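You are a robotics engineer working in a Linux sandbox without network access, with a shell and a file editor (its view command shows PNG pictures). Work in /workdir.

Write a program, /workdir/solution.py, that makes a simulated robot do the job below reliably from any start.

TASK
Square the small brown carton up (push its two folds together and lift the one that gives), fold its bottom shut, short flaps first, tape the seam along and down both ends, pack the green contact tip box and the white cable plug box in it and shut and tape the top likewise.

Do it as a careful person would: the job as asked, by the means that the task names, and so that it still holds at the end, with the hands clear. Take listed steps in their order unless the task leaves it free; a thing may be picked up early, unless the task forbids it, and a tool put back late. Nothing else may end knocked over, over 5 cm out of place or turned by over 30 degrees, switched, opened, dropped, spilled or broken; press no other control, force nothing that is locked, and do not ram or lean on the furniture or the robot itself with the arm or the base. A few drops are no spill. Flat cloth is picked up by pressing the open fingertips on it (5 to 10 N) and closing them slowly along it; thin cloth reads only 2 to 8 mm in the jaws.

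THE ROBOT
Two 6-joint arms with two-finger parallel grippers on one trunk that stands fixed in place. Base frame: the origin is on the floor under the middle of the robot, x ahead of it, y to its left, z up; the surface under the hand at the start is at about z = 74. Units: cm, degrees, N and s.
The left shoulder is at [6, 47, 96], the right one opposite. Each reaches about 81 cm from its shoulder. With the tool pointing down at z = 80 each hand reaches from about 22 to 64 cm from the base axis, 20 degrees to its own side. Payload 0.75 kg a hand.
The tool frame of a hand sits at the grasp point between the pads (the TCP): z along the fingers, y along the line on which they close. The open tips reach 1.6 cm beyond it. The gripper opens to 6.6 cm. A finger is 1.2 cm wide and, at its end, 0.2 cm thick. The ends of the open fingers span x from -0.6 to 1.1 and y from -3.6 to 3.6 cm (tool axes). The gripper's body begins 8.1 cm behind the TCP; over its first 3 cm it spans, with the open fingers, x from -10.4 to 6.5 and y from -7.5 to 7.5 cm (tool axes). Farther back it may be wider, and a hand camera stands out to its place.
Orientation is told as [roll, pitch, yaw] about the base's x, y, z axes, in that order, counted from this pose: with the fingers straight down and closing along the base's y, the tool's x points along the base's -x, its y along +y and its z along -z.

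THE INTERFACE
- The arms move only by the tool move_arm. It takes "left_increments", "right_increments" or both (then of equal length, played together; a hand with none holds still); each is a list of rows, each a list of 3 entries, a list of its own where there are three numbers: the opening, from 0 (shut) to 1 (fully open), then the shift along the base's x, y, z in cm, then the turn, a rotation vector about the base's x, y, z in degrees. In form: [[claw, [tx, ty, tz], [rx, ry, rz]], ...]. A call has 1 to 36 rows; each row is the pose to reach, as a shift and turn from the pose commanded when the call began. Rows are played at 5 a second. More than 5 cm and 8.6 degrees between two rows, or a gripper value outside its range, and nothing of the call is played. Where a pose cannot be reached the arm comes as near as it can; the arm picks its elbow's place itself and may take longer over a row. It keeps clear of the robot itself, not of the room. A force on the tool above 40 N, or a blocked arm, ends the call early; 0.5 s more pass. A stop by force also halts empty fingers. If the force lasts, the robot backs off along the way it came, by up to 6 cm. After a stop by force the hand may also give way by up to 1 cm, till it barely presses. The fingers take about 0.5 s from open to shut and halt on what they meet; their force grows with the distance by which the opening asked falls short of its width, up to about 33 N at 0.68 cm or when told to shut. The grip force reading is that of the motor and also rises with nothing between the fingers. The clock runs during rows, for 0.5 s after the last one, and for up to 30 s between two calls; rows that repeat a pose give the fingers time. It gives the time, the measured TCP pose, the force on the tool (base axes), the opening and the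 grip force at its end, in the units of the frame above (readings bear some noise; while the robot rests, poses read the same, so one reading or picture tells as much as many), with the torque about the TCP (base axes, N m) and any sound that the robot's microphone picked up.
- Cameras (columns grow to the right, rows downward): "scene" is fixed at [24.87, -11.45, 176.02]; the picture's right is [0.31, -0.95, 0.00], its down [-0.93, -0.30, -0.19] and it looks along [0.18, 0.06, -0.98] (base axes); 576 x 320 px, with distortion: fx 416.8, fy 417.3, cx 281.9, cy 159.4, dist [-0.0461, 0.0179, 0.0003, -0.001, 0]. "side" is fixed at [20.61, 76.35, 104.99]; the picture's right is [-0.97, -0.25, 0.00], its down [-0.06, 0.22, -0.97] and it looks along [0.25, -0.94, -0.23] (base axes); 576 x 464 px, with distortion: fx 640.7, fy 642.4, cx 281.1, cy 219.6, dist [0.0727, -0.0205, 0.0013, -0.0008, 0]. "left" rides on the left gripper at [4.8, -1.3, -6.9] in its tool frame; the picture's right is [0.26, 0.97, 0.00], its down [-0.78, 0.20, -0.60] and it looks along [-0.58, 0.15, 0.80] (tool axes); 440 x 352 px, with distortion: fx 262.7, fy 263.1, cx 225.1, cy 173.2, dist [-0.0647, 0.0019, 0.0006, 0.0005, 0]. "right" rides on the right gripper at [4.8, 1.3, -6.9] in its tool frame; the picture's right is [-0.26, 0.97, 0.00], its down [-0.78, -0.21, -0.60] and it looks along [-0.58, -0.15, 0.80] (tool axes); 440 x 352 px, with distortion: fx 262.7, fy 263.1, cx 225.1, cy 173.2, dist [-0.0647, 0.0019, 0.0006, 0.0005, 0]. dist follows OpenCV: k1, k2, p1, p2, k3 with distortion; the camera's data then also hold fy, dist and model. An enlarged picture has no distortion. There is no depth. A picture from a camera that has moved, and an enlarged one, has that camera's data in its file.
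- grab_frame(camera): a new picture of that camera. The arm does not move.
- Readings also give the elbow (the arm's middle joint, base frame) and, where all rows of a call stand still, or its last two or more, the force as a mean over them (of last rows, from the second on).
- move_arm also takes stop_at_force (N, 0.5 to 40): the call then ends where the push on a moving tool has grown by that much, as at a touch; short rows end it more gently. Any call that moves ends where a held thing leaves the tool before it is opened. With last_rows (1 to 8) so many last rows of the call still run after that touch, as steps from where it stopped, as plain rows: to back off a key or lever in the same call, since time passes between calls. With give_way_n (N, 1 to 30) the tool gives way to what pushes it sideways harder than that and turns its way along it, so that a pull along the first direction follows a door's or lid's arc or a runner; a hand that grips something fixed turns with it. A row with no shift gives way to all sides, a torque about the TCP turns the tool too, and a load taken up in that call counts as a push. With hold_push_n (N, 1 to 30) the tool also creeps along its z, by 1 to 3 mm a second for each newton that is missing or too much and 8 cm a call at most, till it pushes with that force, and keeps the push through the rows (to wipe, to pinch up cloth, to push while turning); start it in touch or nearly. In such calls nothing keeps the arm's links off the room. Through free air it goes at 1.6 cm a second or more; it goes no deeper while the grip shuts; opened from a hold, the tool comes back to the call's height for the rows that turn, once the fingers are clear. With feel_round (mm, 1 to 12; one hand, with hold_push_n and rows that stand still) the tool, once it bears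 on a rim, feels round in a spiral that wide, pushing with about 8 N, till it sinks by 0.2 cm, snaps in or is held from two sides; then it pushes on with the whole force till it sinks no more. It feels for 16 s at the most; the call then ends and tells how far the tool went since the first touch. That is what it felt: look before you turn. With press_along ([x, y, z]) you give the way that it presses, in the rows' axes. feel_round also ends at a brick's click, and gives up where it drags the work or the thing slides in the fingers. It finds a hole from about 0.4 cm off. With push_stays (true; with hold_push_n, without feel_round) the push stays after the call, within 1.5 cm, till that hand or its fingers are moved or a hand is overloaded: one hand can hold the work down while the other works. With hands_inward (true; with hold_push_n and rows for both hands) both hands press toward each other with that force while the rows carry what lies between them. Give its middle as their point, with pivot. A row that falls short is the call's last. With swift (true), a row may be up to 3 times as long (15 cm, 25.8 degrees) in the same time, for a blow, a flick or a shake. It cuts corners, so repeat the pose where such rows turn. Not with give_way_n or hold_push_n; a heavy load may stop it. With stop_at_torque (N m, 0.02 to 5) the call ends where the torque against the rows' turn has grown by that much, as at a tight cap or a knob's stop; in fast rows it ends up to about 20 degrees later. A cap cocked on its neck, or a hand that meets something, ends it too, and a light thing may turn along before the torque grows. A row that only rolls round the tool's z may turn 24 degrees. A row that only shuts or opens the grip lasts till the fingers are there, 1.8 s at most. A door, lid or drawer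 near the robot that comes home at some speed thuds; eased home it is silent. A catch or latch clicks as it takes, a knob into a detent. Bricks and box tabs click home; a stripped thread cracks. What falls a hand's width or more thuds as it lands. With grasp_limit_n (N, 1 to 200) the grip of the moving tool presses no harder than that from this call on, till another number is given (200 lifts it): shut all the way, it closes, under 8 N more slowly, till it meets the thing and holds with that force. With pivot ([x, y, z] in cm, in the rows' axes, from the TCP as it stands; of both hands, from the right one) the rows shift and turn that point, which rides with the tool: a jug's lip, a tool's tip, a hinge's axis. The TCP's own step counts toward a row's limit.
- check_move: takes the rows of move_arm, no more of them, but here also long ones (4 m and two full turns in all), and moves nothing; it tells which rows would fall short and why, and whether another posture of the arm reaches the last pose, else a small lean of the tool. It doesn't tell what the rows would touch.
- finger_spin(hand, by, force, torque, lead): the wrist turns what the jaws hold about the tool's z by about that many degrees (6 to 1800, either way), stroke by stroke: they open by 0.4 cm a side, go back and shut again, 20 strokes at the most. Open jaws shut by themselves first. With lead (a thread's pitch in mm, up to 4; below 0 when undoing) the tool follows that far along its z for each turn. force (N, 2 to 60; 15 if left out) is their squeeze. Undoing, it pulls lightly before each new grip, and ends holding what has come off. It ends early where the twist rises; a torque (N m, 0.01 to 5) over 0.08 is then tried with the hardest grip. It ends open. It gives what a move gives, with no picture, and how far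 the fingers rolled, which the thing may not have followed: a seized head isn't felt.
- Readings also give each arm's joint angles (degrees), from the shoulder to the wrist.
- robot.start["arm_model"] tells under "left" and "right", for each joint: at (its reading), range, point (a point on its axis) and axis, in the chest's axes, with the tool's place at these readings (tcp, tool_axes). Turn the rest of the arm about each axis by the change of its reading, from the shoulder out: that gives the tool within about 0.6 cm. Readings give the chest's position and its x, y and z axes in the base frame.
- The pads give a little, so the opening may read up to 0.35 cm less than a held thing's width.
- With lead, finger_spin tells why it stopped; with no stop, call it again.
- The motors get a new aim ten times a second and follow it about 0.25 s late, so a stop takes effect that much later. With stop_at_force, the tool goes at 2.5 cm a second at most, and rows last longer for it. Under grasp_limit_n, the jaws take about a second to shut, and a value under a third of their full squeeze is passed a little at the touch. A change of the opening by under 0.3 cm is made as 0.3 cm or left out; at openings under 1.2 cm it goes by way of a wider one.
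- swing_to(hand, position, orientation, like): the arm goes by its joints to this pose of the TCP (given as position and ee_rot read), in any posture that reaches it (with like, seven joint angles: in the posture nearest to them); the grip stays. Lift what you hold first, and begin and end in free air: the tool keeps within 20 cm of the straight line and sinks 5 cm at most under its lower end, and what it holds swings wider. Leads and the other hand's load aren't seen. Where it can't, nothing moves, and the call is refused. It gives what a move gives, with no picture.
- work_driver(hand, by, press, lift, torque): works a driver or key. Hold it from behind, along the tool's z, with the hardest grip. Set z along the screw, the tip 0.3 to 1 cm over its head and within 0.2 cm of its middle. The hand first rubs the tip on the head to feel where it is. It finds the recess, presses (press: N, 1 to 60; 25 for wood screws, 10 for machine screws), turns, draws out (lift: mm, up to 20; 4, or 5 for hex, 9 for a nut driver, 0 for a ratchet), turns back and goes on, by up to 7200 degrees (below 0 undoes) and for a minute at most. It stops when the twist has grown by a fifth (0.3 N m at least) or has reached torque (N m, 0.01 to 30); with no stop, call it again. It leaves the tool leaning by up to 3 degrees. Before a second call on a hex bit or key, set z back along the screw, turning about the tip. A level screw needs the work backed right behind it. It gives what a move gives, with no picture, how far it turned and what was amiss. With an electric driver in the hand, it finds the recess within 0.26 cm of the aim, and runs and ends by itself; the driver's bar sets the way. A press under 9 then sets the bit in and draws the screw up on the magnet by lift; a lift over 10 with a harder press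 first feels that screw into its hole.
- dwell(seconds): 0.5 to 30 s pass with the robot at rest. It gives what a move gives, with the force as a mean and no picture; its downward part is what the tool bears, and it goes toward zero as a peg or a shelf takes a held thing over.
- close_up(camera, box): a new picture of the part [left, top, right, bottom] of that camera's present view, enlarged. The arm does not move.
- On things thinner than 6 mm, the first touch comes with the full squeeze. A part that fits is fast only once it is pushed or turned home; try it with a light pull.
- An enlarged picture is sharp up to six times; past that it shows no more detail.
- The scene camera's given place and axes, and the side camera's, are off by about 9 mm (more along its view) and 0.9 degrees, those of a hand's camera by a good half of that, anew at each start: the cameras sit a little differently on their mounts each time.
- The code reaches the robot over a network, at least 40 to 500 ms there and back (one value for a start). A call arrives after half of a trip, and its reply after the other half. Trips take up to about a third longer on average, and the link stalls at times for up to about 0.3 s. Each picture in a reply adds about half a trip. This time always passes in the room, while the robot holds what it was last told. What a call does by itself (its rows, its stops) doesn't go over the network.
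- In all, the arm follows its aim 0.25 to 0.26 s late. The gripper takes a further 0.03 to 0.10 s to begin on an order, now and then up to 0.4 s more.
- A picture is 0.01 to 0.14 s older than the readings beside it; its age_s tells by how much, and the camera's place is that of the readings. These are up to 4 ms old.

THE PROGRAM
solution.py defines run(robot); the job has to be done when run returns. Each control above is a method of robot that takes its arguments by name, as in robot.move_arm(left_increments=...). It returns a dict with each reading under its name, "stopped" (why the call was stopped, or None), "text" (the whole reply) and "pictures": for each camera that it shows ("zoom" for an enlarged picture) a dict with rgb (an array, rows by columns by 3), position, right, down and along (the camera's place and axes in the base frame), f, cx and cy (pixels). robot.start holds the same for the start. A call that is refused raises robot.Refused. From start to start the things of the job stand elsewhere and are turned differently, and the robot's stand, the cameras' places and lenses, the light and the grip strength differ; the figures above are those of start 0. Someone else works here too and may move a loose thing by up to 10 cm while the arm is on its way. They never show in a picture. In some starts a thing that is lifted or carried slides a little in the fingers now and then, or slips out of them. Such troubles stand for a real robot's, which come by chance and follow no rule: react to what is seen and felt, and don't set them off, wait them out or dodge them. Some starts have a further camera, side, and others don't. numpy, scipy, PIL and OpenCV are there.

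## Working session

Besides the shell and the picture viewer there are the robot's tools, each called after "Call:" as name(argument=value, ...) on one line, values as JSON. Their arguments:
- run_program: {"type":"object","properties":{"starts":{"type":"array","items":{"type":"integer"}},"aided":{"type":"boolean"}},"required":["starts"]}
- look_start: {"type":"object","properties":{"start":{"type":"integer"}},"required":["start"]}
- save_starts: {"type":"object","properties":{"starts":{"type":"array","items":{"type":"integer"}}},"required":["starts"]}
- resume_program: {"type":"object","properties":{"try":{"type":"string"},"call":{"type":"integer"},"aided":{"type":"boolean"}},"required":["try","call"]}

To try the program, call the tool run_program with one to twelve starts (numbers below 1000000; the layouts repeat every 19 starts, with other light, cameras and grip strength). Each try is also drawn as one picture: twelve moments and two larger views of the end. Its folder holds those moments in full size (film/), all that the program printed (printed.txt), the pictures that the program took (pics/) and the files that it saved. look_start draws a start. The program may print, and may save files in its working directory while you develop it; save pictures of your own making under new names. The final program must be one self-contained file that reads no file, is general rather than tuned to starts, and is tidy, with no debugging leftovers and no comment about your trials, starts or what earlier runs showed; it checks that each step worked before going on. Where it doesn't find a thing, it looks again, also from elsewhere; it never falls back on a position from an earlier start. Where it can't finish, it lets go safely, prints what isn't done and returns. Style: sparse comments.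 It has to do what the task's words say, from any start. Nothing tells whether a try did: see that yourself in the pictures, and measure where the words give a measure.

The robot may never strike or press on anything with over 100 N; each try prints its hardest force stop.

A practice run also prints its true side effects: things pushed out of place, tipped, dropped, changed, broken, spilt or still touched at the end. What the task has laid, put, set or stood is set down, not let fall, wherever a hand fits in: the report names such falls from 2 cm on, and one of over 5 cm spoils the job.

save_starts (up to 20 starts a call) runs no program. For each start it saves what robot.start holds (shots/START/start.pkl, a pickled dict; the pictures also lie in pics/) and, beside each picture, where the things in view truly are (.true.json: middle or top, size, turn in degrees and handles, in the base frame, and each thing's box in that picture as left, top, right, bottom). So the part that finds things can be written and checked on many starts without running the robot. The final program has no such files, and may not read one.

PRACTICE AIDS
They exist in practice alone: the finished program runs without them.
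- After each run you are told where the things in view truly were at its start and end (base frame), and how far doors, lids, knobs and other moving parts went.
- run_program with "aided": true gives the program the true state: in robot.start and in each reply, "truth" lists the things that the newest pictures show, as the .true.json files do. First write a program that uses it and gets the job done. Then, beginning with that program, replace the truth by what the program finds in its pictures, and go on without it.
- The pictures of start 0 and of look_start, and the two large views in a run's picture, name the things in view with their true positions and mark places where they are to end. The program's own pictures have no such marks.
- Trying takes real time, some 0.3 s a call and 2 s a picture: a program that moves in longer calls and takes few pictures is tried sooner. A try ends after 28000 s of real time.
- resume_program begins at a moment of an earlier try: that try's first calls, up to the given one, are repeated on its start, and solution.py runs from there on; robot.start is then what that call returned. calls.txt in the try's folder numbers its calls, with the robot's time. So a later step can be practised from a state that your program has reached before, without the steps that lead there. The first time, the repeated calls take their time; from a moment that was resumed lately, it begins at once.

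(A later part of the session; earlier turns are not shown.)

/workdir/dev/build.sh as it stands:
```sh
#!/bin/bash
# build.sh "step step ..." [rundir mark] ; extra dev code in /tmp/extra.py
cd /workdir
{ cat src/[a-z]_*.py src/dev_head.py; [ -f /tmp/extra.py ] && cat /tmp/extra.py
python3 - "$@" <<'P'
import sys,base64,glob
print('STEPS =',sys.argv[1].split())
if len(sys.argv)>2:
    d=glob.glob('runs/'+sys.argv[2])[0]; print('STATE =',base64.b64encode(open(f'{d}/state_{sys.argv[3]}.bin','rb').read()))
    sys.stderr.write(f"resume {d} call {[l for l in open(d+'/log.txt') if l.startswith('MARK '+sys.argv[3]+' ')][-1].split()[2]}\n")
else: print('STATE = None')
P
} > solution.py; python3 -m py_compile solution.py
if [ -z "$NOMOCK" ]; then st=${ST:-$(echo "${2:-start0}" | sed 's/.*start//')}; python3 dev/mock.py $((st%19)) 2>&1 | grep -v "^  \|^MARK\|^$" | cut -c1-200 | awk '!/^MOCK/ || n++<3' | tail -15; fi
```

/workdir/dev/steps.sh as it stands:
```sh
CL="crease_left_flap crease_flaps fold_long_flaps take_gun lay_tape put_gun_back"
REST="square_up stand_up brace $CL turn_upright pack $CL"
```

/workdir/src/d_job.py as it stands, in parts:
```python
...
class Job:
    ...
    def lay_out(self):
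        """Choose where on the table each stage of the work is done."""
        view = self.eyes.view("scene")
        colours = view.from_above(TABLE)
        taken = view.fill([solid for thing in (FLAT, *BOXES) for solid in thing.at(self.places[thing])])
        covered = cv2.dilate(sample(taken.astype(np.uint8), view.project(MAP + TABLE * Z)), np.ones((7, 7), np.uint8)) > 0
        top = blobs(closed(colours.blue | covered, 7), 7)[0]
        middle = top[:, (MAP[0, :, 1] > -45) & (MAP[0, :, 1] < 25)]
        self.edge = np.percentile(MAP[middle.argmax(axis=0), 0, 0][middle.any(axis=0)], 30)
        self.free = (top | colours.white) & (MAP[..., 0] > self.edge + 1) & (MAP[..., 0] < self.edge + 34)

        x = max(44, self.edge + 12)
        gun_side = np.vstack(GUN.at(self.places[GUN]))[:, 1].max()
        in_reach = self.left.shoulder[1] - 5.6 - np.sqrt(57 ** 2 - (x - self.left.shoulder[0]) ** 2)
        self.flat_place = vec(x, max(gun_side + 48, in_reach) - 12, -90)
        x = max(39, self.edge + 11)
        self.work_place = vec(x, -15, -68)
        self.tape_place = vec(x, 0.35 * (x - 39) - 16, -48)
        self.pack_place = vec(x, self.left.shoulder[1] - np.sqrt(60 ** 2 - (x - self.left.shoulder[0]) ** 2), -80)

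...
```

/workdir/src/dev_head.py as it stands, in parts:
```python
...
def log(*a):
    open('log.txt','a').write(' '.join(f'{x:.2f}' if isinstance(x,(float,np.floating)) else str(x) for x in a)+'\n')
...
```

View /workdir/m1.png

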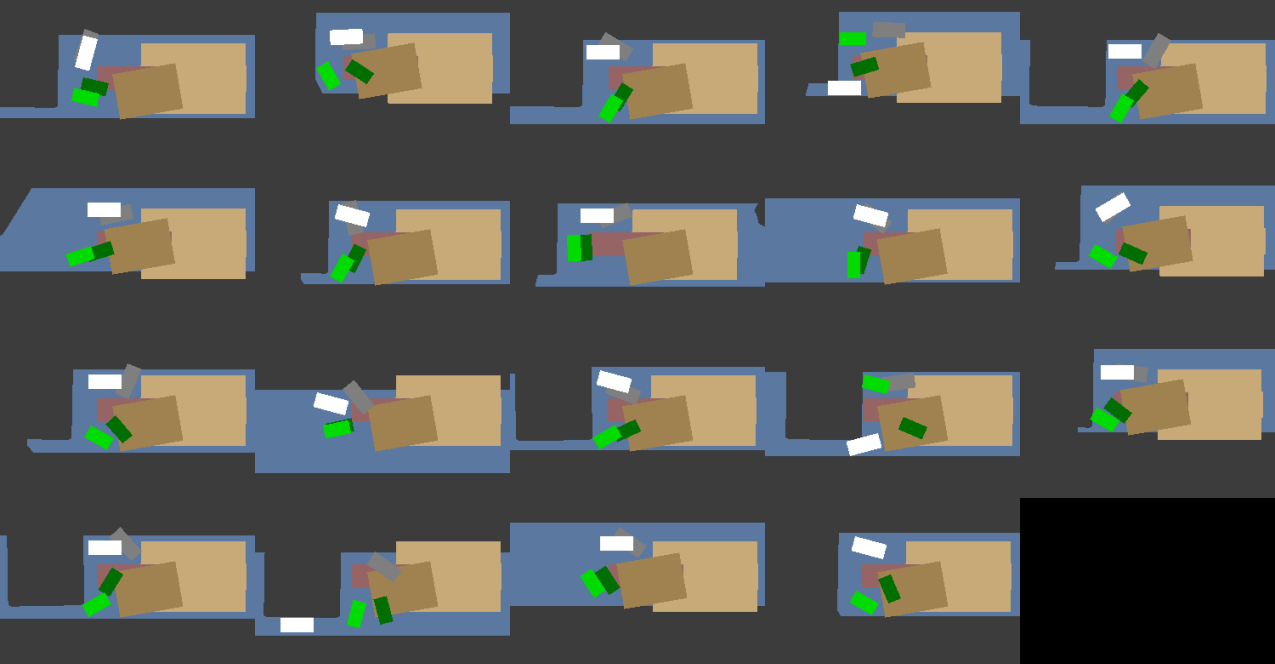

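```bash
cd /workdir; sed -i 's/(MAP\[..., 0\] < self.edge + 34)/(MAP[..., 0] < max(self.edge + 34, 59))/' src/d_job.py; . dev/steps.sh; NOMOCK=1 dev/build.sh "survey mock_clear $REST"; python3 dev/mock.py 4 16 | grep "^FAILED\|^==\|^MOCK\|!!" | cut -c1-220; NOMOCK=1 dev/build.sh "survey clear_boxes $REST"
cat > dev/s.sh <<'E'
#!/bin/bash
# s.sh run [n] : last marks and failure of each start of a run
cd /workdir; for d in $(ls -d runs/${1}_*/ | sort -V); do echo "== $d $(grep ^MARK $d/log.txt | tail -1)"; grep -v "^MARK" $d/log.txt | tail -${2:-3} | cut -c1-${W:-200}; done
E
chmod +x dev/s.sh
```

```text
== 4 rows 3825
== 16 rows 3842
```

Call:
run_program(starts=[1,3,4,7,11,13], aided=true)

```text
start 1: the program ran to its end; ended at 461 s after 274 calls; force stops 0; side effects: sp carton back bottom is still touched; sp gun is still touched; sp carton front bottom is still touched; picture: runs/090_start1/film.png
truly, at the start (base frame, cm): green contact tip box middle [46.7, 13.8, 75.7], turned 57.0 degrees; small brown carton inside top [44.1, -10.1, 82.8], turned -72.0 degrees; white cable plug box middle [58.4, 14.1, 76.2], turned 93.0 degrees; small brown carton front bottom flap middle [39.4, -11.6, 74.2], turned to 0.0 degrees (shut 90.0, open 0.0); small brown carton left bottom flap middle [38.7, -8.2, 74.9], turned to 0.0 degrees (shut 90.0, open 0.0); small brown carton back bottom flap middle [44.5, -27.8, 75.2], turned to 0.0 degrees (shut 90.0, open 0.0); small brown carton left wall middle [47.3, -5.4, 74.9], turned to 2.0 degrees (shut 90.0, open 0.0); small brown carton right bottom flap middle [46.0, -31.0, 74.5], turned to -0.0 degrees (shut 90.0, open 0.0); small brown carton back wall middle [53.5, -25.0, 75.2], turned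 to 178.0 degrees (shut 90.0, open 0.0); small brown carton right wall middle [54.6, -28.3, 74.5], turned to 2.0 degrees (shut 90.0, open 0.0); small brown carton left top flap middle [55.8, -2.7, 74.9], turned to 0.0 degrees (shut 90.0, open 0.0); small brown carton front top flap middle [57.3, -5.9, 74.2], turned to 0.0 degrees (shut 90.0, open 0.0); small brown carton back top flap middle [62.4, -22.1, 75.2], turned to 0.0 degrees (shut 90.0, open 0.0); small brown carton right top flap middle [63.1, -25.6, 74.5], turned to -0.0 degrees (shut 90.0, open 0.0); folded orange t-shirt middle [61.0, 46.6, 76.9], turned -89.0 degrees; folded orange t-shirt middle [61.6, 45.8, 74.9], turned -91.0 degrees
truly, at the end (base frame, cm): small brown carton middle [56.5, -3.7, 87.3], turned 129.0 degrees; green contact tip box middle [42.0, 25.5, 75.7], turned 57.0 degrees; small brown carton inside top [49.8, -9.1, 91.8], turned 129.0 degrees; white cable plug box middle [60.3, 19.1, 76.2], turned 94.0 degrees; small brown carton back bottom flap middle [46.8, -12.4, 92.5], turned to 90.3 degrees (shut 90.0, open 0.0); small brown carton right bottom flap middle [45.2, -3.1, 92.1], turned to 90.0 degrees (shut 90.0, open 0.0); red tape gun middle [56.2, -53.8, 76.9], turned -16.0 degrees; small brown carton back wall middle [43.4, -15.1, 87.5], turned to 87.9 degrees (shut 90.0, open 0.0); small brown carton front bottom flap middle [53.3, -6.3, 93.6], turned to 74.2 degrees (shut 90.0, open 0.0); small brown carton right wall middle [42.3, 0.1, 87.4], turned to 92.1 degrees (shut 90.0, open 0.0); small brown carton left bottom flap middle [54.8, -15.6, 92.1], turned to 90.0 degrees (shut 90.0, open 0.0); small brown carton back top flap middle [42.7, -15.7, 78.2], turned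 to -10.7 degrees (shut 90.0, open 0.0); small brown carton left wall middle [57.6, -18.9, 87.4], turned to 92.1 degrees (shut 90.0, open 0.0); small brown carton right top flap middle [42.3, 0.0, 78.4], turned to 0.6 degrees (shut 90.0, open 0.0); small brown carton front top flap middle [55.4, -4.6, 78.1], turned to 17.1 degrees (shut 90.0, open 0.0); small brown carton left top flap middle [57.4, -18.9, 78.4], turned to 1.0 degrees (shut 90.0, open 0.0)
truly, parts that move: small brown carton front bottom flap turns from 90 (shut) to 0 (open) degrees: 0 at the start, -1.1 to 76.3 on the way, 74.2 at the end; small brown carton left bottom flap turns from 90 (shut) to 0 (open) degrees: 0 at the start, 0 to 119.7 on the way, 90 at the end; small brown carton back bottom flap turns from 90 (shut) to 0 (open) degrees: 0 at the start, -3.9 to 90.3 on the way, 90.3 at the end; small brown carton left wall turns from 90 (shut) to 0 (open) degrees: 2 at the start, 2 to 135 on the way, 92.1 at the end; small brown carton right bottom flap turns from 90 (shut) to 0 (open) degrees: -0 at the start, -0 to 117.8 on the way, 90 at the end; small brown carton back wall turns from 90 (shut) to 0 (open) degrees: 178 at the start, 45 to 178 on the way, 87.9 at the end; small brown carton right wall turns from 90 (shut) to 0 (open) degrees: 2 at the start, 2 to 135 on the way, 92.1 at the end; small brown carton left top flap turns from 90 (shut) to 0 (open) degrees: 0 at the start, -0.8 to 1 on the way, 1 at the end

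start 3: the program ran to its end; ended at 429 s after 233 calls; force stops 0; side effects: none; picture: runs/090_start3/film.png
truly, at the start (base frame, cm): green contact tip box middle [48.6, 15.7, 75.7], turned 107.0 degrees; small brown carton inside top [49.5, -16.7, 82.8], turned -91.0 degrees; white cable plug box middle [63.1, 6.2, 76.2], turned -92.0 degrees; small brown carton back bottom flap middle [44.2, -33.6, 75.2], turned to 0.0 degrees (shut 90.0, open 0.0); small brown carton front bottom flap middle [44.5, -16.6, 74.2], turned to 0.0 degrees (shut 90.0, open 0.0); small brown carton left bottom flap middle [45.0, -13.1, 74.9], turned to 0.0 degrees (shut 90.0, open 0.0); small brown carton right bottom flap middle [44.5, -37.2, 74.5], turned to -0.0 degrees (shut 90.0, open 0.0); small brown carton back wall middle [53.6, -33.8, 75.2], turned to 178.0 degrees (shut 90.0, open 0.0); small brown carton left wall middle [54.0, -13.3, 74.9], turned to 2.0 degrees (shut 90.0, open 0.0); small brown carton right wall middle [53.5, -37.4, 74.5], turned to 2.0 degrees (shut 90.0, open 0.0); folded orange t-shirt middle [61.0, 41.6, 76.9], turned -89.0 degrees; small brown carton back top flap middle [63.0, -34.0, 75.2], turned to 0.0 degrees (shut 90.0, open 0.0); small brown carton front top flap middle [63.3, -17.0, 74.2], turned to 0.0 degrees (shut 90.0, open 0.0); small brown carton left top flap middle [63.0, -13.5, 74.9], turned to 0.0 degrees (shut 90.0, open 0.0); folded orange t-shirt middle [61.6, 40.8, 74.9], turned -91.0 degrees; small brown carton right top flap middle [62.5, -37.5, 74.5], turned to -0.0 degrees (shut 90.0, open 0.0)
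truly, at the end (base frame, cm): small brown carton middle [53.3, -6.6, 87.6], turned 110.0 degrees; green contact tip box middle [58.1, 22.7, 75.7], turned 78.0 degrees; small brown carton inside top [45.1, -9.5, 92.1], turned 110.0 degrees; white cable plug box middle [39.7, 24.7, 76.2], turned -83.0 degrees; small brown carton left bottom flap middle [49.1, -20.7, 96.6], turned to 0.0 degrees (shut 90.0, open 0.0)
truly, parts that move: small brown carton back bottom flap turns from 90 (shut) to 0 (open) degrees: 0 at the start, -2.6 to 0.9 on the way, -1.4 at the end; small brown carton front bottom flap turns from 90 (shut) to 0 (open) degrees: 0 at the start, 0 to 0.1 on the way, 0.1 at the end; small brown carton left bottom flap turns from 90 (shut) to 0 (open) degrees: 0 at the start, 0 to 0 on the way, 0 at the end; small brown carton right bottom flap turns from 90 (shut) to 0 (open) degrees: -0 at the start, -0.5 to 115.8 on the way, 61.7 at the end; small brown carton back wall turns from 90 (shut) to 0 (open) degrees: 178 at the start, 45 to 178 on the way, 92.3 at the end; small brown carton left wall turns from 90 (shut) to 0 (open) degrees: 2 at the start, 2 to 135 on the way, 87.7 at the end; small brown carton right wall turns from 90 (shut) to 0 (open) degrees: 2 at the start, 2 to 135 on the way, 87.7 at the end; small brown carton back top flap turns from 90 (shut) to 0 (open) degrees: 0 at the start, -0.5 to 0.2 on the way, 0.2 at the end

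start 4: the program ran to its end; ended at 225 s after 124 calls; force stops 0; side effects: none; picture: runs/090_start4/film.png
truly, at the start (base frame, cm): small brown carton middle [42.5, -26.7, 74.2], turned -103.0 degrees; green contact tip box middle [38.2, 9.6, 75.7], turned 139.0 degrees; small brown carton inside top [38.2, -25.8, 82.8], turned -103.0 degrees; white cable plug box middle [54.9, 1.2, 76.2], turned -30.0 degrees; small brown carton back bottom flap middle [29.7, -41.3, 75.2], turned to 0.0 degrees (shut 90.0, open 0.0); small brown carton front bottom flap middle [33.4, -24.7, 74.2], turned to 0.0 degrees (shut 90.0, open 0.0); small brown carton left bottom flap middle [34.5, -21.4, 74.9], turned to 0.0 degrees (shut 90.0, open 0.0); small brown carton back wall middle [38.8, -43.3, 75.2], turned to 178.0 degrees (shut 90.0, open 0.0); small brown carton right bottom flap middle [29.3, -44.8, 74.5], turned to -0.0 degrees (shut 90.0, open 0.0); small brown carton left wall middle [43.3, -23.3, 74.9], turned to 2.0 degrees (shut 90.0, open 0.0); small brown carton back top flap middle [48.0, -45.4, 75.2], turned to 0.0 degrees (shut 90.0, open 0.0); folded orange t-shirt middle [51.0, 36.6, 76.9], turned -89.0 degrees; small brown carton front top flap middle [51.7, -28.8, 74.2], turned to 0.0 degrees (shut 90.0, open 0.0); small brown carton left top flap middle [52.1, -25.3, 74.9], turned to 0.0 degrees (shut 90.0, open 0.0); folded orange t-shirt middle [51.6, 35.8, 74.9], turned -91.0 degrees
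truly, at the end (base frame, cm): small brown carton middle [48.8, -13.0, 74.2], turned -100.0 degrees; green contact tip box middle [33.2, 16.6, 75.7], turned 139.0 degrees; small brown carton inside top [44.4, -12.3, 82.8], turned -100.0 degrees; white cable plug box middle [54.8, 14.1, 76.2], turned -89.0 degrees; small brown carton back wall middle [45.9, -29.8, 75.2], turned to 178.0 degrees (shut 90.0, open 0.0); small brown carton right bottom flap middle [36.4, -31.7, 74.5], turned to 0.1 degrees (shut 90.0, open 0.0); small brown carton back bottom flap middle [36.6, -28.2, 75.2], turned to 0.0 degrees (shut 90.0, open 0.0); small brown carton back top flap middle [55.1, -31.4, 75.2], turned to 0.0 degrees (shut 90.0, open 0.0); small brown carton front bottom flap middle [39.5, -11.4, 74.2], turned to 0.1 degrees (shut 90.0, open 0.0); small brown carton front top flap middle [58.0, -14.6, 74.2], turned to 0.2 degrees (shut 90.0, open 0.0); small brown carton left wall middle [49.4, -9.6, 74.9], turned to 2.0 degrees (shut 90.0, open 0.0); small brown carton left bottom flap middle [40.5, -8.0, 74.9], turned to 0.0 degrees (shut 90.0, open 0.0); small brown carton left top flap middle [58.3, -11.1, 74.9], turned to 0.0 degrees (shut 90.0, open 0.0); carton leaflet middle [76.7, -25.8, 87.3], turned -89.0 degrees; red tape gun middle [53.5, -68.7, 76.9], turned -1.0 degrees
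truly, parts that move: small brown carton back bottom flap turns from 90 (shut) to 0 (open) degrees: 0 at the start, 0 to 0 on the way, 0 at the end; small brown carton front bottom flap turns from 90 (shut) to 0 (open) degrees: 0 at the start, 0 to 0.1 on the way, 0.1 at the end; small brown carton left bottom flap turns from 90 (shut) to 0 (open) degrees: 0 at the start, 0 to 0 on the way, 0 at the end; small brown carton back wall turns from 90 (shut) to 0 (open) degrees: 178 at the start, 178 to 178 on the way, 178 at the end; small brown carton right bottom flap turns from 90 (shut) to 0 (open) degrees: -0 at the start, -0 to 0.1 on the way, 0.1 at the end; small brown carton left wall turns from 90 (shut) to 0 (open) degrees: 2 at the start, 2 to 2 on the way, 2 at the end; small brown carton back top flap turns from 90 (shut) to 0 (open) degrees: 0 at the start, 0 to 0 on the way, 0 at the end; small brown carton front top flap turns from 90 (shut) to 0 (open) degrees: 0 at the start, 0 to 0.2 on the way, 0.2 at the end

start 7: the program ran to its end; ended at 414 s after 204 calls; force stops 0; side effects: none; picture: runs/090_start7/film.png
truly, at the start (base frame, cm): green contact tip box middle [42.8, 25.3, 75.7], turned 3.0 degrees; small brown carton inside top [38.3, -13.9, 82.8], turned -75.0 degrees; white cable plug box middle [55.4, 13.8, 76.2], turned 111.0 degrees; small brown carton front bottom flap middle [33.5, -15.1, 74.2], turned to 0.0 degrees (shut 90.0, open 0.0); small brown carton left bottom flap middle [33.0, -11.7, 74.9], turned to 0.0 degrees (shut 90.0, open 0.0); small brown carton left wall middle [41.7, -9.3, 74.9], turned to 2.0 degrees (shut 90.0, open 0.0); small brown carton back bottom flap middle [37.9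, -31.6, 75.2], turned to 0.0 degrees (shut 90.0, open 0.0); small brown carton back wall middle [47.0, -29.2, 75.2], turned to 178.0 degrees (shut 90.0, open 0.0); small brown carton left top flap middle [50.4, -7.0, 74.9], turned to 0.0 degrees (shut 90.0, open 0.0); small brown carton front top flap middle [51.7, -10.3, 74.2], turned to 0.0 degrees (shut 90.0, open 0.0); small brown carton right bottom flap middle [39.2, -34.9, 74.5], turned to -0.0 degrees (shut 90.0, open 0.0); small brown carton right wall middle [47.9, -32.6, 74.5], turned to 2.0 degrees (shut 90.0, open 0.0); small brown carton back top flap middle [56.0, -26.7, 75.2], turned to 0.0 degrees (shut 90.0, open 0.0); folded orange t-shirt middle [51.0, 51.6, 76.9], turned -89.0 degrees; folded orange t-shirt middle [51.6, 50.8, 74.9], turned -91.0 degrees; red tape gun middle [53.2, -48.1, 76.9], turned 10.0 degrees
truly, at the end (base frame, cm): small brown carton middle [45.1, -8.3, 87.6], turned 110.0 degrees; green contact tip box middle [42.5, 29.4, 75.7], turned 2.0 degrees; small brown carton inside top [37.0, -11.2, 92.1], turned 110.0 degrees; white cable plug box middle [55.3, 20.4, 76.2], turned 89.0 degrees; small brown carton left bottom flap middle [40.9, -22.3, 96.6], turned to 0.6 degrees (shut 90.0, open 0.0); folded orange t-shirt middle [51.0, 51.6, 76.9], turned -89.0 degrees; small brown carton left wall middle [41.0, -22.4, 87.6], turned to 87.7 degrees (shut 90.0, open 0.0); small brown carton back bottom flap middle [28.5, -13.5, 97.0], turned to -1.5 degrees (shut 90.0, open 0.0); folded orange t-shirt middle [51.6, 50.8, 74.9], turned -91.0 degrees
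truly, parts that move: small brown carton front bottom flap turns from 90 (shut) to 0 (open) degrees: 0 at the start, 0 to 0.2 on the way, 0.2 at the end; small brown carton left bottom flap turns from 90 (shut) to 0 (open) degrees: 0 at the start, 0 to 0.7 on the way, 0.6 at the end; small brown carton left wall turns from 90 (shut) to 0 (open) degrees: 2 at the start, 2 to 135 on the way, 87.7 at the end; small brown carton back bottom flap turns from 90 (shut) to 0 (open) degrees: 0 at the start, -2.6 to 0.7 on the way, -1.5 at the end; small brown carton back wall turns from 90 (shut) to 0 (open) degrees: 178 at the start, 45 to 178 on the way, 92.3 at the end; small brown carton left top flap turns from 90 (shut) to 0 (open) degrees: 0 at the start, 0 to 0.2 on the way, 0.2 at the end; small brown carton front top flap turns from 90 (shut) to 0 (open) degrees: 0 at the start, 0 to 1.2 on the way, 0.4 at the end; small brown carton right bottom flap turns from 90 (shut) to 0 (open) degrees: -0 at the start, -0 to 116.7 on the way, 63.2 at the end

start 11: the program ran to its end; ended at 536 s after 336 calls; force stops 0; side effects: sp carton back bottom is still touched; sp carton front bottom is still touched; sp gun is still touched; picture: runs/090_start11/film.png
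truly, at the start (base frame, cm): small brown carton middle [36.2, -7.4, 74.2], turned -84.0 degrees; green contact tip box middle [37.4, 21.5, 75.7], turned 102.0 degrees; small brown carton inside top [31.7, -7.8, 82.8], turned -84.0 degrees; white cable plug box middle [49.2, 14.2, 76.2], turned -141.0 degrees; small brown carton back wall middle [37.9, -24.3, 75.2], turned to 178.0 degrees (shut 90.0, open 0.0); small brown carton back top flap middle [47.2, -23.4, 75.2], turned to 0.0 degrees (shut 90.0, open 0.0); small brown carton right wall middle [38.2, -27.8, 74.5], turned to 2.0 degrees (shut 90.0, open 0.0); small brown carton left wall middle [35.8, -3.9, 74.9], turned to 2.0 degrees (shut 90.0, open 0.0); small brown carton back bottom flap middle [28.5, -25.2, 75.2], turned to 0.0 degrees (shut 90.0, open 0.0); small brown carton front top flap middle [45.5, -6.5, 74.2], turned to 0.0 degrees (shut 90.0, open 0.0); small brown carton right top flap middle [47.2, -26.9, 74.5], turned to -0.0 degrees (shut 90.0, open 0.0); small brown carton left top flap middle [44.8, -3.0, 74.9], turned to 0.0 degrees (shut 90.0, open 0.0); small brown carton front bottom flap middle [26.8, -8.3, 74.2], turned to 0.0 degrees (shut 90.0, open 0.0); small brown carton right bottom flap middle [29.3, -28.7, 74.5], turned to -0.0 degrees (shut 90.0, open 0.0); small brown carton left bottom flap middle [26.9, -4.8, 74.9], turned to 0.0 degrees (shut 90.0, open 0.0); carton leaflet middle [71.0, -21.0, 87.3], turned -90.0 degrees
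truly, at the end (base frame, cm): small brown carton middle [31.6, -21.2, 87.6], turned -51.0 degrees; green contact tip box middle [36.4, 24.9, 75.7], turned 112.0 degrees; small brown carton inside top [38.3, -15.7, 92.1], turned -51.0 degrees; white cable plug box middle [52.1, 21.7, 76.2], turned -180.0 degrees; small brown carton back bottom flap middle [41.7, -13.0, 92.7], turned to 90.3 degrees (shut 90.0, open 0.0); small brown carton left bottom flap middle [33.3, -9.6, 92.3], turned to 90.0 degrees (shut 90.0, open 0.0); small brown carton front bottom flap middle [34.9, -18.5, 92.7], turned to 90.3 degrees (shut 90.0, open 0.0); red tape gun middle [48.6, -27.4, 102.6], turned -9.0 degrees; small brown carton back wall middle [45.0, -10.2, 87.6], turned to 90.3 degrees (shut 90.0, open 0.0); small brown carton right bottom flap middle [43.3, -21.8, 92.3], turned to 90.0 degrees (shut 90.0, open 0.0); small brown carton left wall middle [30.5, -6.3, 87.6], turned to 89.7 degrees (shut 90.0, open 0.0); small brown carton right wall middle [46.0, -25.1, 87.6], turned to 89.7 degrees (shut 90.0, open 0.0); small brown carton left top flap middle [30.6, -6.3, 78.6], turned to -0.0 degrees (shut 90.0, open 0.0); small brown carton front top flap middle [31.7, -21.1, 78.3], turned to 2.7 degrees (shut 90.0, open 0.0); small brown carton right top flap middle [46.0, -25.1, 78.6], turned to 0.0 degrees (shut 90.0, open 0.0); carton leaflet middle [71.0, -21.0, 87.3], turned -90.0 degrees
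truly, parts that move: small brown carton back wall turns from 90 (shut) to 0 (open) degrees: 178 at the start, 45 to 178 on the way, 90.3 at the end; small brown carton back top flap turns from 90 (shut) to 0 (open) degrees: 0 at the start, -1.5 to 8.6 on the way, -0.5 at the end; small brown carton right wall turns from 90 (shut) to 0 (open) degrees: 2 at the start, 2 to 135 on the way, 89.7 at the end; small brown carton left wall turns from 90 (shut) to 0 (open) degrees: 2 at the start, 2 to 135 on the way, 89.7 at the end; small brown carton back bottom flap turns from 90 (shut) to 0 (open) degrees: 0 at the start, -2.4 to 90.3 on the way, 90.3 at the end; small brown carton front top flap turns from 90 (shut) to 0 (open) degrees: 0 at the start, -7.5 to 2.7 on the way, 2.7 at the end; small brown carton right top flap turns from 90 (shut) to 0 (open) degrees: -0 at the start, -0 to -0 on the way, 0 at the end; small brown carton left top flap turns from 90 (shut) to 0 (open) degrees: 0 at the start, 0 to 0 on the way, -0 at the end

start 13: the program ran to its end; ended at 549 s after 303 calls; force stops 0; side effects: sp carton back bottom is still touched; sp carton front bottom is still touched; sp gun is still touched; picture: runs/090_start13/film.png
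truly, at the start (base frame, cm): small brown carton middle [49.5, -30.1, 74.2], turned -82.0 degrees; green contact tip box middle [37.1, -3.1, 75.7], turned -113.0 degrees; small brown carton inside top [45.1, -30.7, 82.8], turned -82.0 degrees; white cable plug box middle [55.0, 2.5, 76.2], turned -81.0 degrees; small brown carton back bottom flap middle [42.6, -48.2, 75.2], turned to 0.0 degrees (shut 90.0, open 0.0); small brown carton right bottom flap middle [43.5, -51.6, 74.5], turned to -0.0 degrees (shut 90.0, open 0.0); small brown carton front bottom flap middle [40.2, -31.4, 74.2], turned to 0.0 degrees (shut 90.0, open 0.0); small brown carton back wall middle [51.9, -46.9, 75.2], turned to 178.0 degrees (shut 90.0, open 0.0); small brown carton left bottom flap middle [40.1, -27.9, 74.9], turned to 0.0 degrees (shut 90.0, open 0.0); small brown carton left wall middle [49.0, -26.6, 74.9], turned to 2.0 degrees (shut 90.0, open 0.0); folded orange t-shirt middle [51.0, 31.6, 76.9], turned -89.0 degrees; small brown carton back top flap middle [61.2, -45.6, 75.2], turned to 0.0 degrees (shut 90.0, open 0.0); folded orange t-shirt middle [51.6, 30.8, 74.9], turned -91.0 degrees; small brown carton front top flap middle [58.8, -28.7, 74.2], turned to 0.0 degrees (shut 90.0, open 0.0); small brown carton left top flap middle [57.9, -25.3, 74.9], turned to 0.0 degrees (shut 90.0, open 0.0); red tape gun middle [48.5, -68.5, 76.9], turned -7.0 degrees
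truly, at the end (base frame, cm): small brown carton middle [45.5, -9.5, 87.6], turned 132.0 degrees; green contact tip box middle [32.9, 13.9, 75.7], turned -45.0 degrees; small brown carton inside top [39.0, -15.3, 92.1], turned 132.0 degrees; white cable plug box middle [55.6, 11.1, 76.2], turned -51.0 degrees; small brown carton back bottom flap middle [35.8, -18.2, 92.7], turned to 90.3 degrees (shut 90.0, open 0.0); small brown carton right bottom flap middle [33.8, -9.5, 92.3], turned to 90.0 degrees (shut 90.0, open 0.0); small brown carton front bottom flap middle [42.3, -12.4, 92.7], turned to 90.3 degrees (shut 90.0, open 0.0); red tape gun middle [49.1, -26.3, 103.1], turned -10.0 degrees; small brown carton back wall middle [32.5, -21.1, 87.6], turned to 90.1 degrees (shut 90.0, open 0.0); small brown carton left bottom flap middle [44.3, -21.2, 92.3], turned to 90.0 degrees (shut 90.0, open 0.0); small brown carton right wall middle [30.9, -6.3, 87.6], turned to 89.9 degrees (shut 90.0, open 0.0); small brown carton left wall middle [47.1, -24.4, 87.6], turned to 89.9 degrees (shut 90.0, open 0.0); small brown carton right top flap middle [30.9, -6.3, 78.6], turned to 0.0 degrees (shut 90.0, open 0.0); small brown carton back top flap middle [32.5, -21.2, 78.3], turned to -0.8 degrees (shut 90.0, open 0.0); carton leaflet middle [75.8, -31.0, 87.3], turned -89.0 degrees
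truly, parts that move: small brown carton back bottom flap turns from 90 (shut) to 0 (open) degrees: 0 at the start, -4 to 90.3 on the way, 90.3 at the end; small brown carton right bottom flap turns from 90 (shut) to 0 (open) degrees: -0 at the start, -0.5 to 118.3 on the way, 90 at the end; small brown carton front bottom flap turns from 90 (shut) to 0 (open) degrees: 0 at the start, -0.7 to 90.3 on the way, 90.3 at the end; small brown carton back wall turns from 90 (shut) to 0 (open) degrees: 178 at the start, 45 to 178 on the way, 90.1 at the end; small brown carton left bottom flap turns from 90 (shut) to 0 (open) degrees: 0 at the start, 0 to 120.3 on the way, 90 at the end; small brown carton left wall turns from 90 (shut) to 0 (open) degrees: 2 at the start, 2 to 135 on the way, 89.9 at the end; small brown carton back top flap turns from 90 (shut) to 0 (open) degrees: 0 at the start, -7.3 to 2.5 on the way, -0.8 at the end; small brown carton front top flap turns from 90 (shut) to 0 (open) degrees: 0 at the start, -1 to 1.5 on the way, -0.1 at the end
```

```bash
cd /workdir; dev/s.sh 090 5
```

```text
== runs/090_start1/ MARK take_gun 273
  see 264 tape  2 [ 60.  -54.1 -17.7] 
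  see 267 tape  1 [ 59.7 -53.8 -16.7] [ 0.   0.  -0.7]
   272 gun l[-0.46 -0.39 -0.65] r[0.09 0.07 0.13] W92.1 backB:90 backT:-11 c:[56.5, -3.7, 87.3] y129.0 t89 frontB:74 frontT:17 leftB:90 rightB:90
  see 274 carto 1 [ 50.2  -9.4 -51.1  -0.8  90.   90.   90. ] [ 0.2  0.1 -0.1]
FAILED the right hand cannot reach [ 63. -25. 107.] @ lay_tape>_travel2>travel
== runs/090_start3/ MARK crease_left_flap 230
   225  F l[-3.  4.  5.] r[ 6. -0. -1.] l[0.03 0.07 0.48] r[-0.05  0.03 -0.65] W86.9 c:[55.2, -11.0, 87.6] y111.0 t90 rightB:64
   227  F l[ 2. -2.  4.] r[ 5. -0. -2.] l[-0.09 -0.13  0.13] r[-0.12  0.1  -0.62] W87.5 c:[54.2, -8.1, 87.9] y114.0 t90 rightB:116
   229  F l[-0. -0. -4.] r[ 5.  1. -1.] l[ 0.03 -0.04 -0.52] r[-0.12  0.1  -0.54] W87.7 c:[53.3, -6.6, 87.6] y110.0 t90 rightB:62
  see 233 carto 2 [ 42.8 -12.9  17.5  -2.3  -2.6  -3.3  -0.4] [-2.3 -3.3 87.5]
FAILED the left hand cannot reach its work @ crease_flaps>pinch_long_flap>pinch>approach><lambda>>choose
== runs/090_start4/ MARK clear_boxes 70
  see 115 flat  2 [ 48.4 -13.3 -99.7   2.3] [-0.3 -0.4 -0.7]
  see 118 flat  2 [ 48.4 -13.3 -99.6   2. ] [-0.3 -0.4 -0.6]
   121 drag l[-0.6  -0.07  0.07] r[-0.19 -0.22 -0.34] 
  see 124 flat  2 [  48.4  -13.4 -100.5    2.3] [-0.4 -0.4 -0.5]
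FAILED cannot slide the flat carton into place @ square_up>break_open>slide_flat
== runs/090_start7/ MARK crease_left_flap 200
   195  F l[0. 2. 8.] r[ 5. -2. -1.] l[0.01 0.05 0.75] r[-0.13 -0.15 -0.29] W86.1 backB:-3 c:[46.9, -11.1, 87.6] y114.0 t90 rightB:60
   197  F l[ 1. -1.  9.] r[ 4.  0. -2.] l[-0.1  -0.09  0.39] r[-0.18 -0.   -0.21] W87.5 c:[46.4, -10.2, 87.6] y113.0 t90 rightB:117
   199  F l[ 0.  0. -4.] r[ 3.  1. -1.] l[ 0.21 -0.16 -0.17] r[-0.23 -0.01 -0.19] W87.7 c:[45.1, -8.3, 87.6] y110.0 t90 rightB:63
  see 204 carto 2 [ 34.4 -15.2  17.7  -1.7  -4.2  -0.1  -0.1] [-2.5 -4.2 87.7]
FAILED the left hand cannot reach its work @ crease_flaps>pinch_long_flap>pinch>approach><lambda>>choose
== runs/090_start11/ MARK take_gun 319
   330 ((13.5, -4.5, 8), 0, 0.4) roller [13.6  3.4 -4.4] dev [-1. 11.  2.] e [-0.1 -0.   0.3] w 2.18 c [ 38.4 -15.8 -51. ]
   332 ((13.5, -4.5, 8), 0, 0.8) roller [13.7  3.4 -4.4] dev [-0. 11.  2.] e [-0.1 -0.   0.3] w 2.18 c [ 38.4 -15.8 -51. ]
   334 ((13.5, -4.5, 8), 0, 1.2) roller [13.6  3.4 -4.3] dev [-1. 11.  3.] e [ 0.  -0.1  0.2] w 2.18 c [ 38.4 -15.8 -51. ]
   336 ((13.5, -4.5, 8), 0, 1.6) roller [13.7  3.4 -4.3] dev [-0. 11.  4.] e [ 0.  -0.2  0.2] w 2.22 c [ 38.4 -15.8 -51. ]
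FAILED the tape does not take @ lay_tape>roll
== runs/090_start13/ MARK take_gun 286
   297 ((13.5, -4.5, 8), 0, 0.4) roller [13.7  3.1 -4. ] dev [-1. 11.  4.] e [-0.1  0.3  0.3] w 2.23 c [ 39.  -15.4 132. ]
   299 ((13.5, -4.5, 8), 0, 0.8) roller [13.7  3.1 -4. ] dev [-1. 11.  5.] e [-0.   0.2  0.2] w 2.25 c [ 39.  -15.3 132. ]
   301 ((13.5, -4.5, 8), 0, 1.2) roller [13.7  3.  -3.9] dev [-1. 11.  6.] e [-0.   0.2  0.2] w 2.30 c [ 39.  -15.3 132. ]
   303 ((13.5, -4.5, 8), 0, 1.6) roller [13.7  3.  -3.9] dev [-1. 11.  7.] e [-0.1  0.2  0.2] w 2.33 c [ 39.  -15.3 132. ]
FAILED the tape does not take @ lay_tape>roll
```

```bash
cd /workdir; sed -n '/MARK fold_long/,$p' runs/090_start11/log.txt | cut -c1-200; sed -n '/MARK fold_long/,$p' runs/090_start13/log.txt | cut -c1-200 | head -14;  sed -n '/MARK survey/,$p' runs/090_start4/log.txt | cut -c1-200
```

```text
MARK fold_long_flaps 309
  see 312 tape  2 [ 48.7 -53.6  -0.3] [ 0.2 -0.2 -0.3]
  see 315 tape  1 [ 48.2 -53.7  -0.6] [-0.3 -0.3 -0.6]
   318 gun l[ 0.25  0.07 -0.16] r[ 0.08  0.08 -0.11] W89.8 backB:90 c:[31.6, -21.2, 87.6] y-51.0 t90 frontB:90 frontT:2 leftB:90 rightB:90
MARK take_gun 319
  see 320 carto 1 [ 38.5 -15.5 -50.7   0.1  90.   90.   90. ] [0.1 0.3 0.3]
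   324 (15.5, -4.5, 8) roller [15.6  3.3 -5.1] dev [-1. 11.  1.] e [ 0.1  0.1 -0.3] w 2.18 c [ 38.4 -15.8 -51. ]
   328 ((13.5, -4.5, 8), 0, 0) roller [13.6  3.4 -4.5] dev [-1. 11.  1.] e [-0.2  0.2  0.3] w 2.18 c [ 38.4 -15.8 -51. ]
   330 ((13.5, -4.5, 8), 0, 0.4) roller [13.6  3.4 -4.4] dev [-1. 11.  2.] e [-0.1 -0.   0.3] w 2.18 c [ 38.4 -15.8 -51. ]
   332 ((13.5, -4.5, 8), 0, 0.8) roller [13.7  3.4 -4.4] dev [-0. 11.  2.] e [-0.1 -0.   0.3] w 2.18 c [ 38.4 -15.8 -51. ]
   334 ((13.5, -4.5, 8), 0, 1.2) roller [13.6  3.4 -4.3] dev [-1. 11.  3.] e [ 0.  -0.1  0.2] w 2.18 c [ 38.4 -15.8 -51. ]
   336 ((13.5, -4.5, 8), 0, 1.6) roller [13.7  3.4 -4.3] dev [-0. 11.  4.] e [ 0.  -0.2  0.2] w 2.22 c [ 38.4 -15.8 -51. ]
FAILED the tape does not take @ lay_tape>roll
MARK fold_long_flaps 276
  see 279 tape  2 [ 51.8 -68.5  -9.3] 
  see 282 tape  1 [ 51.8 -68.3  -7.9] [-0.2 -0.5 -0.9]
   285 gun l[-0.18 -0.3  -0.34] r[ 0.12 -0.07 -0.16] W89.9 backB:90 backT:-2 c:[45.6, -9.5, 87.6] y132.0 t90 frontB:90 leftB:90 rightB:90
MARK take_gun 286
  see 287 carto 1 [ 39.  -15.6 -48.6   0.2  90.   90.   90. ] [-0.2 -0.3 -0.6]
   291 (15.5, -4.5, 8) roller [15.5  2.8 -4.7] dev [-0. 11.  1.] e [ 0.1  0.  -0.4] w 2.20 c [ 39.1 -15.3 132. ]
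   295 ((13.5, -4.5, 8), 0, 0) roller [13.7  3.1 -4.1] dev [-1. 11.  3.] e [-0.1  0.3  0.2] w 2.20 c [ 39.  -15.4 132. ]
   297 ((13.5, -4.5, 8), 0, 0.4) roller [13.7  3.1 -4. ] dev [-1. 11.  4.] e [-0.1  0.3  0.3] w 2.23 c [ 39.  -15.4 132. ]
   299 ((13.5, -4.5, 8), 0, 0.8) roller [13.7  3.1 -4. ] dev [-1. 11.  5.] e [-0.   0.2  0.2] w 2.25 c [ 39.  -15.3 132. ]
   301 ((13.5, -4.5, 8), 0, 1.2) roller [13.7  3.  -3.9] dev [-1. 11.  6.] e [-0.   0.2  0.2] w 2.30 c [ 39.  -15.3 132. ]
   303 ((13.5, -4.5, 8), 0, 1.6) roller [13.7  3.  -3.9] dev [-1. 11.  7.] e [-0.1  0.2  0.2] w 2.33 c [ 39.  -15.3 132. ]
FAILED the tape does not take @ lay_tape>roll
MARK survey 43
  lay 26.00 [ 44.   -13.08 -90.  ] [ 39. -15. -68.] [ 39.    -3.11 -80.  ]
  see 45 green 1 [ 38.1   9.3 -41.7] [-0.1 -0.3 -0.7]
   51 lifted 4.97 l[-0.04 -0.04  0.05] r[ 0.3  -0.17  0.2 ] 
  see 56 green 1 [ 33.1  16.3 -41.9] [-0.1 -0.3 -0.9]
  see 58 white 1 [ 54.8   0.6 -31. ] [-0.1 -0.6 -1. ]
   64 lifted 5.47 l[-0.05 -0.04 -0.43] r[ 0.35 -0.19  0.22] 
  see 69 white 1 [ 54.7  13.4 -89.2] [-0.1 -0.7 -0.2]
MARK clear_boxes 70
  see 73 flat  2 [  42.   -27.2 -103.2    1.9] [-0.5 -0.5 -0.2]
   76 drag l[-0.43 -0.06  0.  ] r[ 0.21 -0.42  0.1 ] 
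  see 79 flat  2 [  46.7  -13.  -102.9    2.4] [-0.4 -0.4 -0.9]
  see 82 flat  2 [  46.7  -12.9 -102.8    2.1] [-0.4 -0.3 -0.8]
   85 drag l[-0.47 -0.08 -0.02] r[-0.34 -0.03 -0.4 ] 
  see 88 flat  2 [ 47.7 -13.1 -98.7   2.3] [-0.4 -0.4 -0.7]
  see 91 flat  2 [ 47.7 -13.1 -98.6   2. ] [-0.4 -0.4 -0.6]
   94 drag l[-0.53 -0.11  0.01] r[-0.44  0.01 -0.4 ] 
  see 97 flat  2 [ 47.8 -13.4 -99.    2.3] [-0.3 -0.4 -1. ]
  see 100 flat  2 [ 47.8 -13.4 -99.    2.2] [-0.3 -0.4 -1. ]
   103 drag l[-0.56 -0.09  0.04] r[-0.5  -0.36 -0.4 ] 
  see 106 flat  2 [ 47.9 -13.4 -99.8   2.3] [-0.4 -0.3 -0.8]
  see 109 flat  2 [ 47.9 -13.4 -99.7   2.1] [-0.4 -0.3 -0.7]
   112 drag l[-0.58 -0.06  0.04] r[-0.08 -0.27 -0.41] 
  see 115 flat  2 [ 48.4 -13.3 -99.7   2.3] [-0.3 -0.4 -0.7]
  see 118 flat  2 [ 48.4 -13.3 -99.6   2. ] [-0.3 -0.4 -0.6]
   121 drag l[-0.6  -0.07  0.07] r[-0.19 -0.22 -0.34] 
  see 124 flat  2 [  48.4  -13.4 -100.5    2.3] [-0.4 -0.4 -0.5]
FAILED cannot slide the flat carton into place @ square_up>break_open>slide_flat
```

```bash
cd /workdir; sed -n '/MARK square_up/,/MARK fold_long/p' runs/090_start1/log.txt | cut -c1-200 | sed 's/rightB/rB/;s/leftB/lB/;s/frontB/fB/;s/backB/bB/'
```

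```text
MARK square_up 144
  see 151 flat  2 [ 47.9  -6.3 -86.   83.8] [ 0.2  0.1 -0. ]
   156 pinched 0.27 l[-0.06  0.01 -0.18] r[0.17 0.05 0.57] W84.0 c:[47.1, -6.1, 74.7] y-86.0 t2
   159 carried 0.25 l[-0.06  0.01 -0.18] r[-0.31  0.23  0.45] W83.9 bB:-3 c:[54.0, -11.3, 91.5] y112.0 t86
  see 164 carto 1 [ 46.  -13.7 -67.9   6.   -0.8   1.3   0.9] [-0.1  0.7  0.1]
MARK stand_up 164
  see 167 carto 2 [ 46.  -13.7 -68.    6.   -1.    1.8   0.6] [ 0.1 -0.2 -0. ]
   171 pinched 0.25 l[-0.04  0.05 -0.17] r[-0.16  0.03 -0.04] W83.8 c:[54.2, -11.1, 87.7] y112.0 t90
   173 twisted l[-0.04  0.05 -0.17] r[-0.14  0.02  0.21] W87.8 c:[54.2, -10.3, 87.6] y113.0 t90 rB:50
   177 braced l[-0.04  0.05 -0.17] r[-0.3  -0.24 -0.14] W85.0 c:[54.3, -10.5, 87.6] y113.0 t90 rB:24
MARK brace 177
  see 181 carto 3 [ 46.2 -13.2 -67.3   4.7  -0.7   1.   -0.1] [ 0.1  0.  -0.3]
   185  F l[-0.  4.  9.] r[ 7. -4.  0.] l[-0.   -0.01  0.71] r[ 0.06 -0.13 -0.5 ] W85.3 bB:-4 c:[54.6, -10.5, 87.6] y113.0 t90 rB:59
   187  F l[ 2. -2.  5.] r[ 5.  0. -1.] l[-0.06 -0.24  0.27] r[-0.08  0.11 -0.44] W87.5 c:[53.5, -9.3, 88.3] y111.0 t91 rB:118
   189  F l[ 0. -0. -3.] r[ 4. -1. -1.] l[-0.09  0.03 -0.46] r[-0.08  0.11 -0.36] W87.7 c:[53.5, -8.4, 87.6] y109.0 t90 rB:61
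MARK crease_left_flap 190
  see 193 carto 2 [ 45.5 -11.3 -70.6   2.2  -0.2  -1.2   2.9] [ 0.2 -0.   0.4]
  see 198 carto 2 [ 45.5 -11.3 -70.7   2.1  -0.5  -0.9   3. ] [ 0.3 -0.4  0.3]
   203 pinched 0.25 l[-0.05 -0.08  0.17] r[-0.37  0.17 -0.13] W87.4 c:[53.3, -8.4, 87.7] y109.0 t90 rB:61
  see 204 carto 1 [ 45.5 -11.2 -70.7   2.3   0.8  -2.6   2.8] [ 0.6 -0.3  0.3]
  see 206 carto 1 [ 47.  -15.  -68.5   3.5  -0.   -2.8   2.3] [ 0.4 -0.5  0.5]
   210  F l[-4.  6.  1.] r[10. -4.  6.] l[-0.02 -0.16  0.51] r[ 0.61 -0.75  0.54] W86.9 backT:3 c:[54.4, -11.9, 87.8] y109.0 t90 lB:55 rB:61
   212  F l[-2.  3.  0.] r[-1.  1.  9.] l[-0.2  -0.32  0.39] r[-0.11  0.41  0.69] W87.4 c:[54.3, -12.0, 87.8] y110.0 t90 lB:120 rB:61
   214  F l[-2.  2.  0.] r[-10.  -0.  -3.] l[-0.26 -0.42  0.47] r[-0.09 -0.04 -0.29] W91.4 c:[54.4, -12.1, 87.8] y111.0 t90 lB:63 rB:61
   218 both F l[ 1. -1. -2.] r[0. 5. 6.] l[-0.2  -0.44  0.18] r[-0.21  0.66  0.36] W92.1 c:[55.0, -12.1, 87.6] y114.0 t90 lB:94 rB:100
   220 twisted l[ 0.16 -0.15  1.59] r[-0.28  0.62  0.08] W91.9 c:[54.9, -11.6, 87.6] y116.0 t90 fB:36 lB:96 rB:102
   223 twisted l[-0.01 -0.32  1.02] r[-0.05 -0.15 -0.08] W92.1 c:[55.2, -11.9, 87.8] y114.0 t90 fB:58 lB:87 rB:89
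  see 229 carto 2 [ 43.7 -17.  -71.8   1.   36.1  18.   88. ] [ 0.2 -0.   0.2]
  see 232 carto 2 [ 43.2 -17.3 -74.6  -2.5  28.6   6.4  88. ] [-0.2 -0.3 -2.6]
   237 pinched 0.27 l[-0.12  0.16 -0.71] r[ 0.31 -0.15 -0.27] W92.0 c:[51.2, -14.6, 87.6] y106.0 t90 fB:32 lB:82 rB:88
   239 twisted l[0.25 0.28 0.11] r[ 0.31 -0.15 -0.36] W89.4 bB:61 c:[51.0, -18.5, 87.6] y92.0 t91 fB:26 lB:88 rB:88
  see 242 carto 1 [ 42.  -18.5 -85.7   1.2  10.7  39.8  88. ] [ 0.2  0.1 -0.7]
  see 244 carto 1 [ 47.5 -12.7 -43.7   0.9  20.8  38.3  88. ] [ 0.  -0.2  0.3]
  see 246 carto 1 [ 47.6 -12.4 -45.3   1.4  24.2  39.   88. ] [ 0.2 -0.1  0.7]
   249 let go l[ 0.14 -0.03 -0.46] r[-0.33 -0.23  0.06] W89.7 bB:32 c:[53.5, -6.1, 87.6] y133.0 t90 fB:26 lB:85 rB:86
MARK crease_flaps 249
  see 255 carto 3 [ 47.4 -12.  -46.7   1.8  27.6  30.1  88.7] [ 0.2 -0.   0.3]
   257 down F l[-4.  5. -1.] r[-6. -4. 17.] l[ 0.17 -0.1  -0.09] r[-0.    0.13 -0.47] W89.7 bB:90 backT:-11 c:[54.7, -5.0, 87.5] y133.0 t90 fB:26 frontT:11 lB:90 rB:90
   259 down F l[ 1. -3. 20.] r[-0. -2. 16.] l[-0.28 -0.17 -0.7 ] r[ 0.12  0.3  -0.6 ] W92.1 bB:90 backT:-11 c:[56.6, -3.7, 87.2] y129.0 t89 fB:76 frontT:18 lB:90 rB:90
   261 shut F l[ 1. -4. 20.] r[-0. -0. -3.] l[-0.46 -0.37 -0.62] r[ 0.25 -0.19 -0.12] W92.1 bB:90 backT:-11 c:[56.5, -3.8, 87.3] y129.0 t89 fB:75 frontT:17 lB:90 rB:90
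MARK fold_long_flaps 261
```

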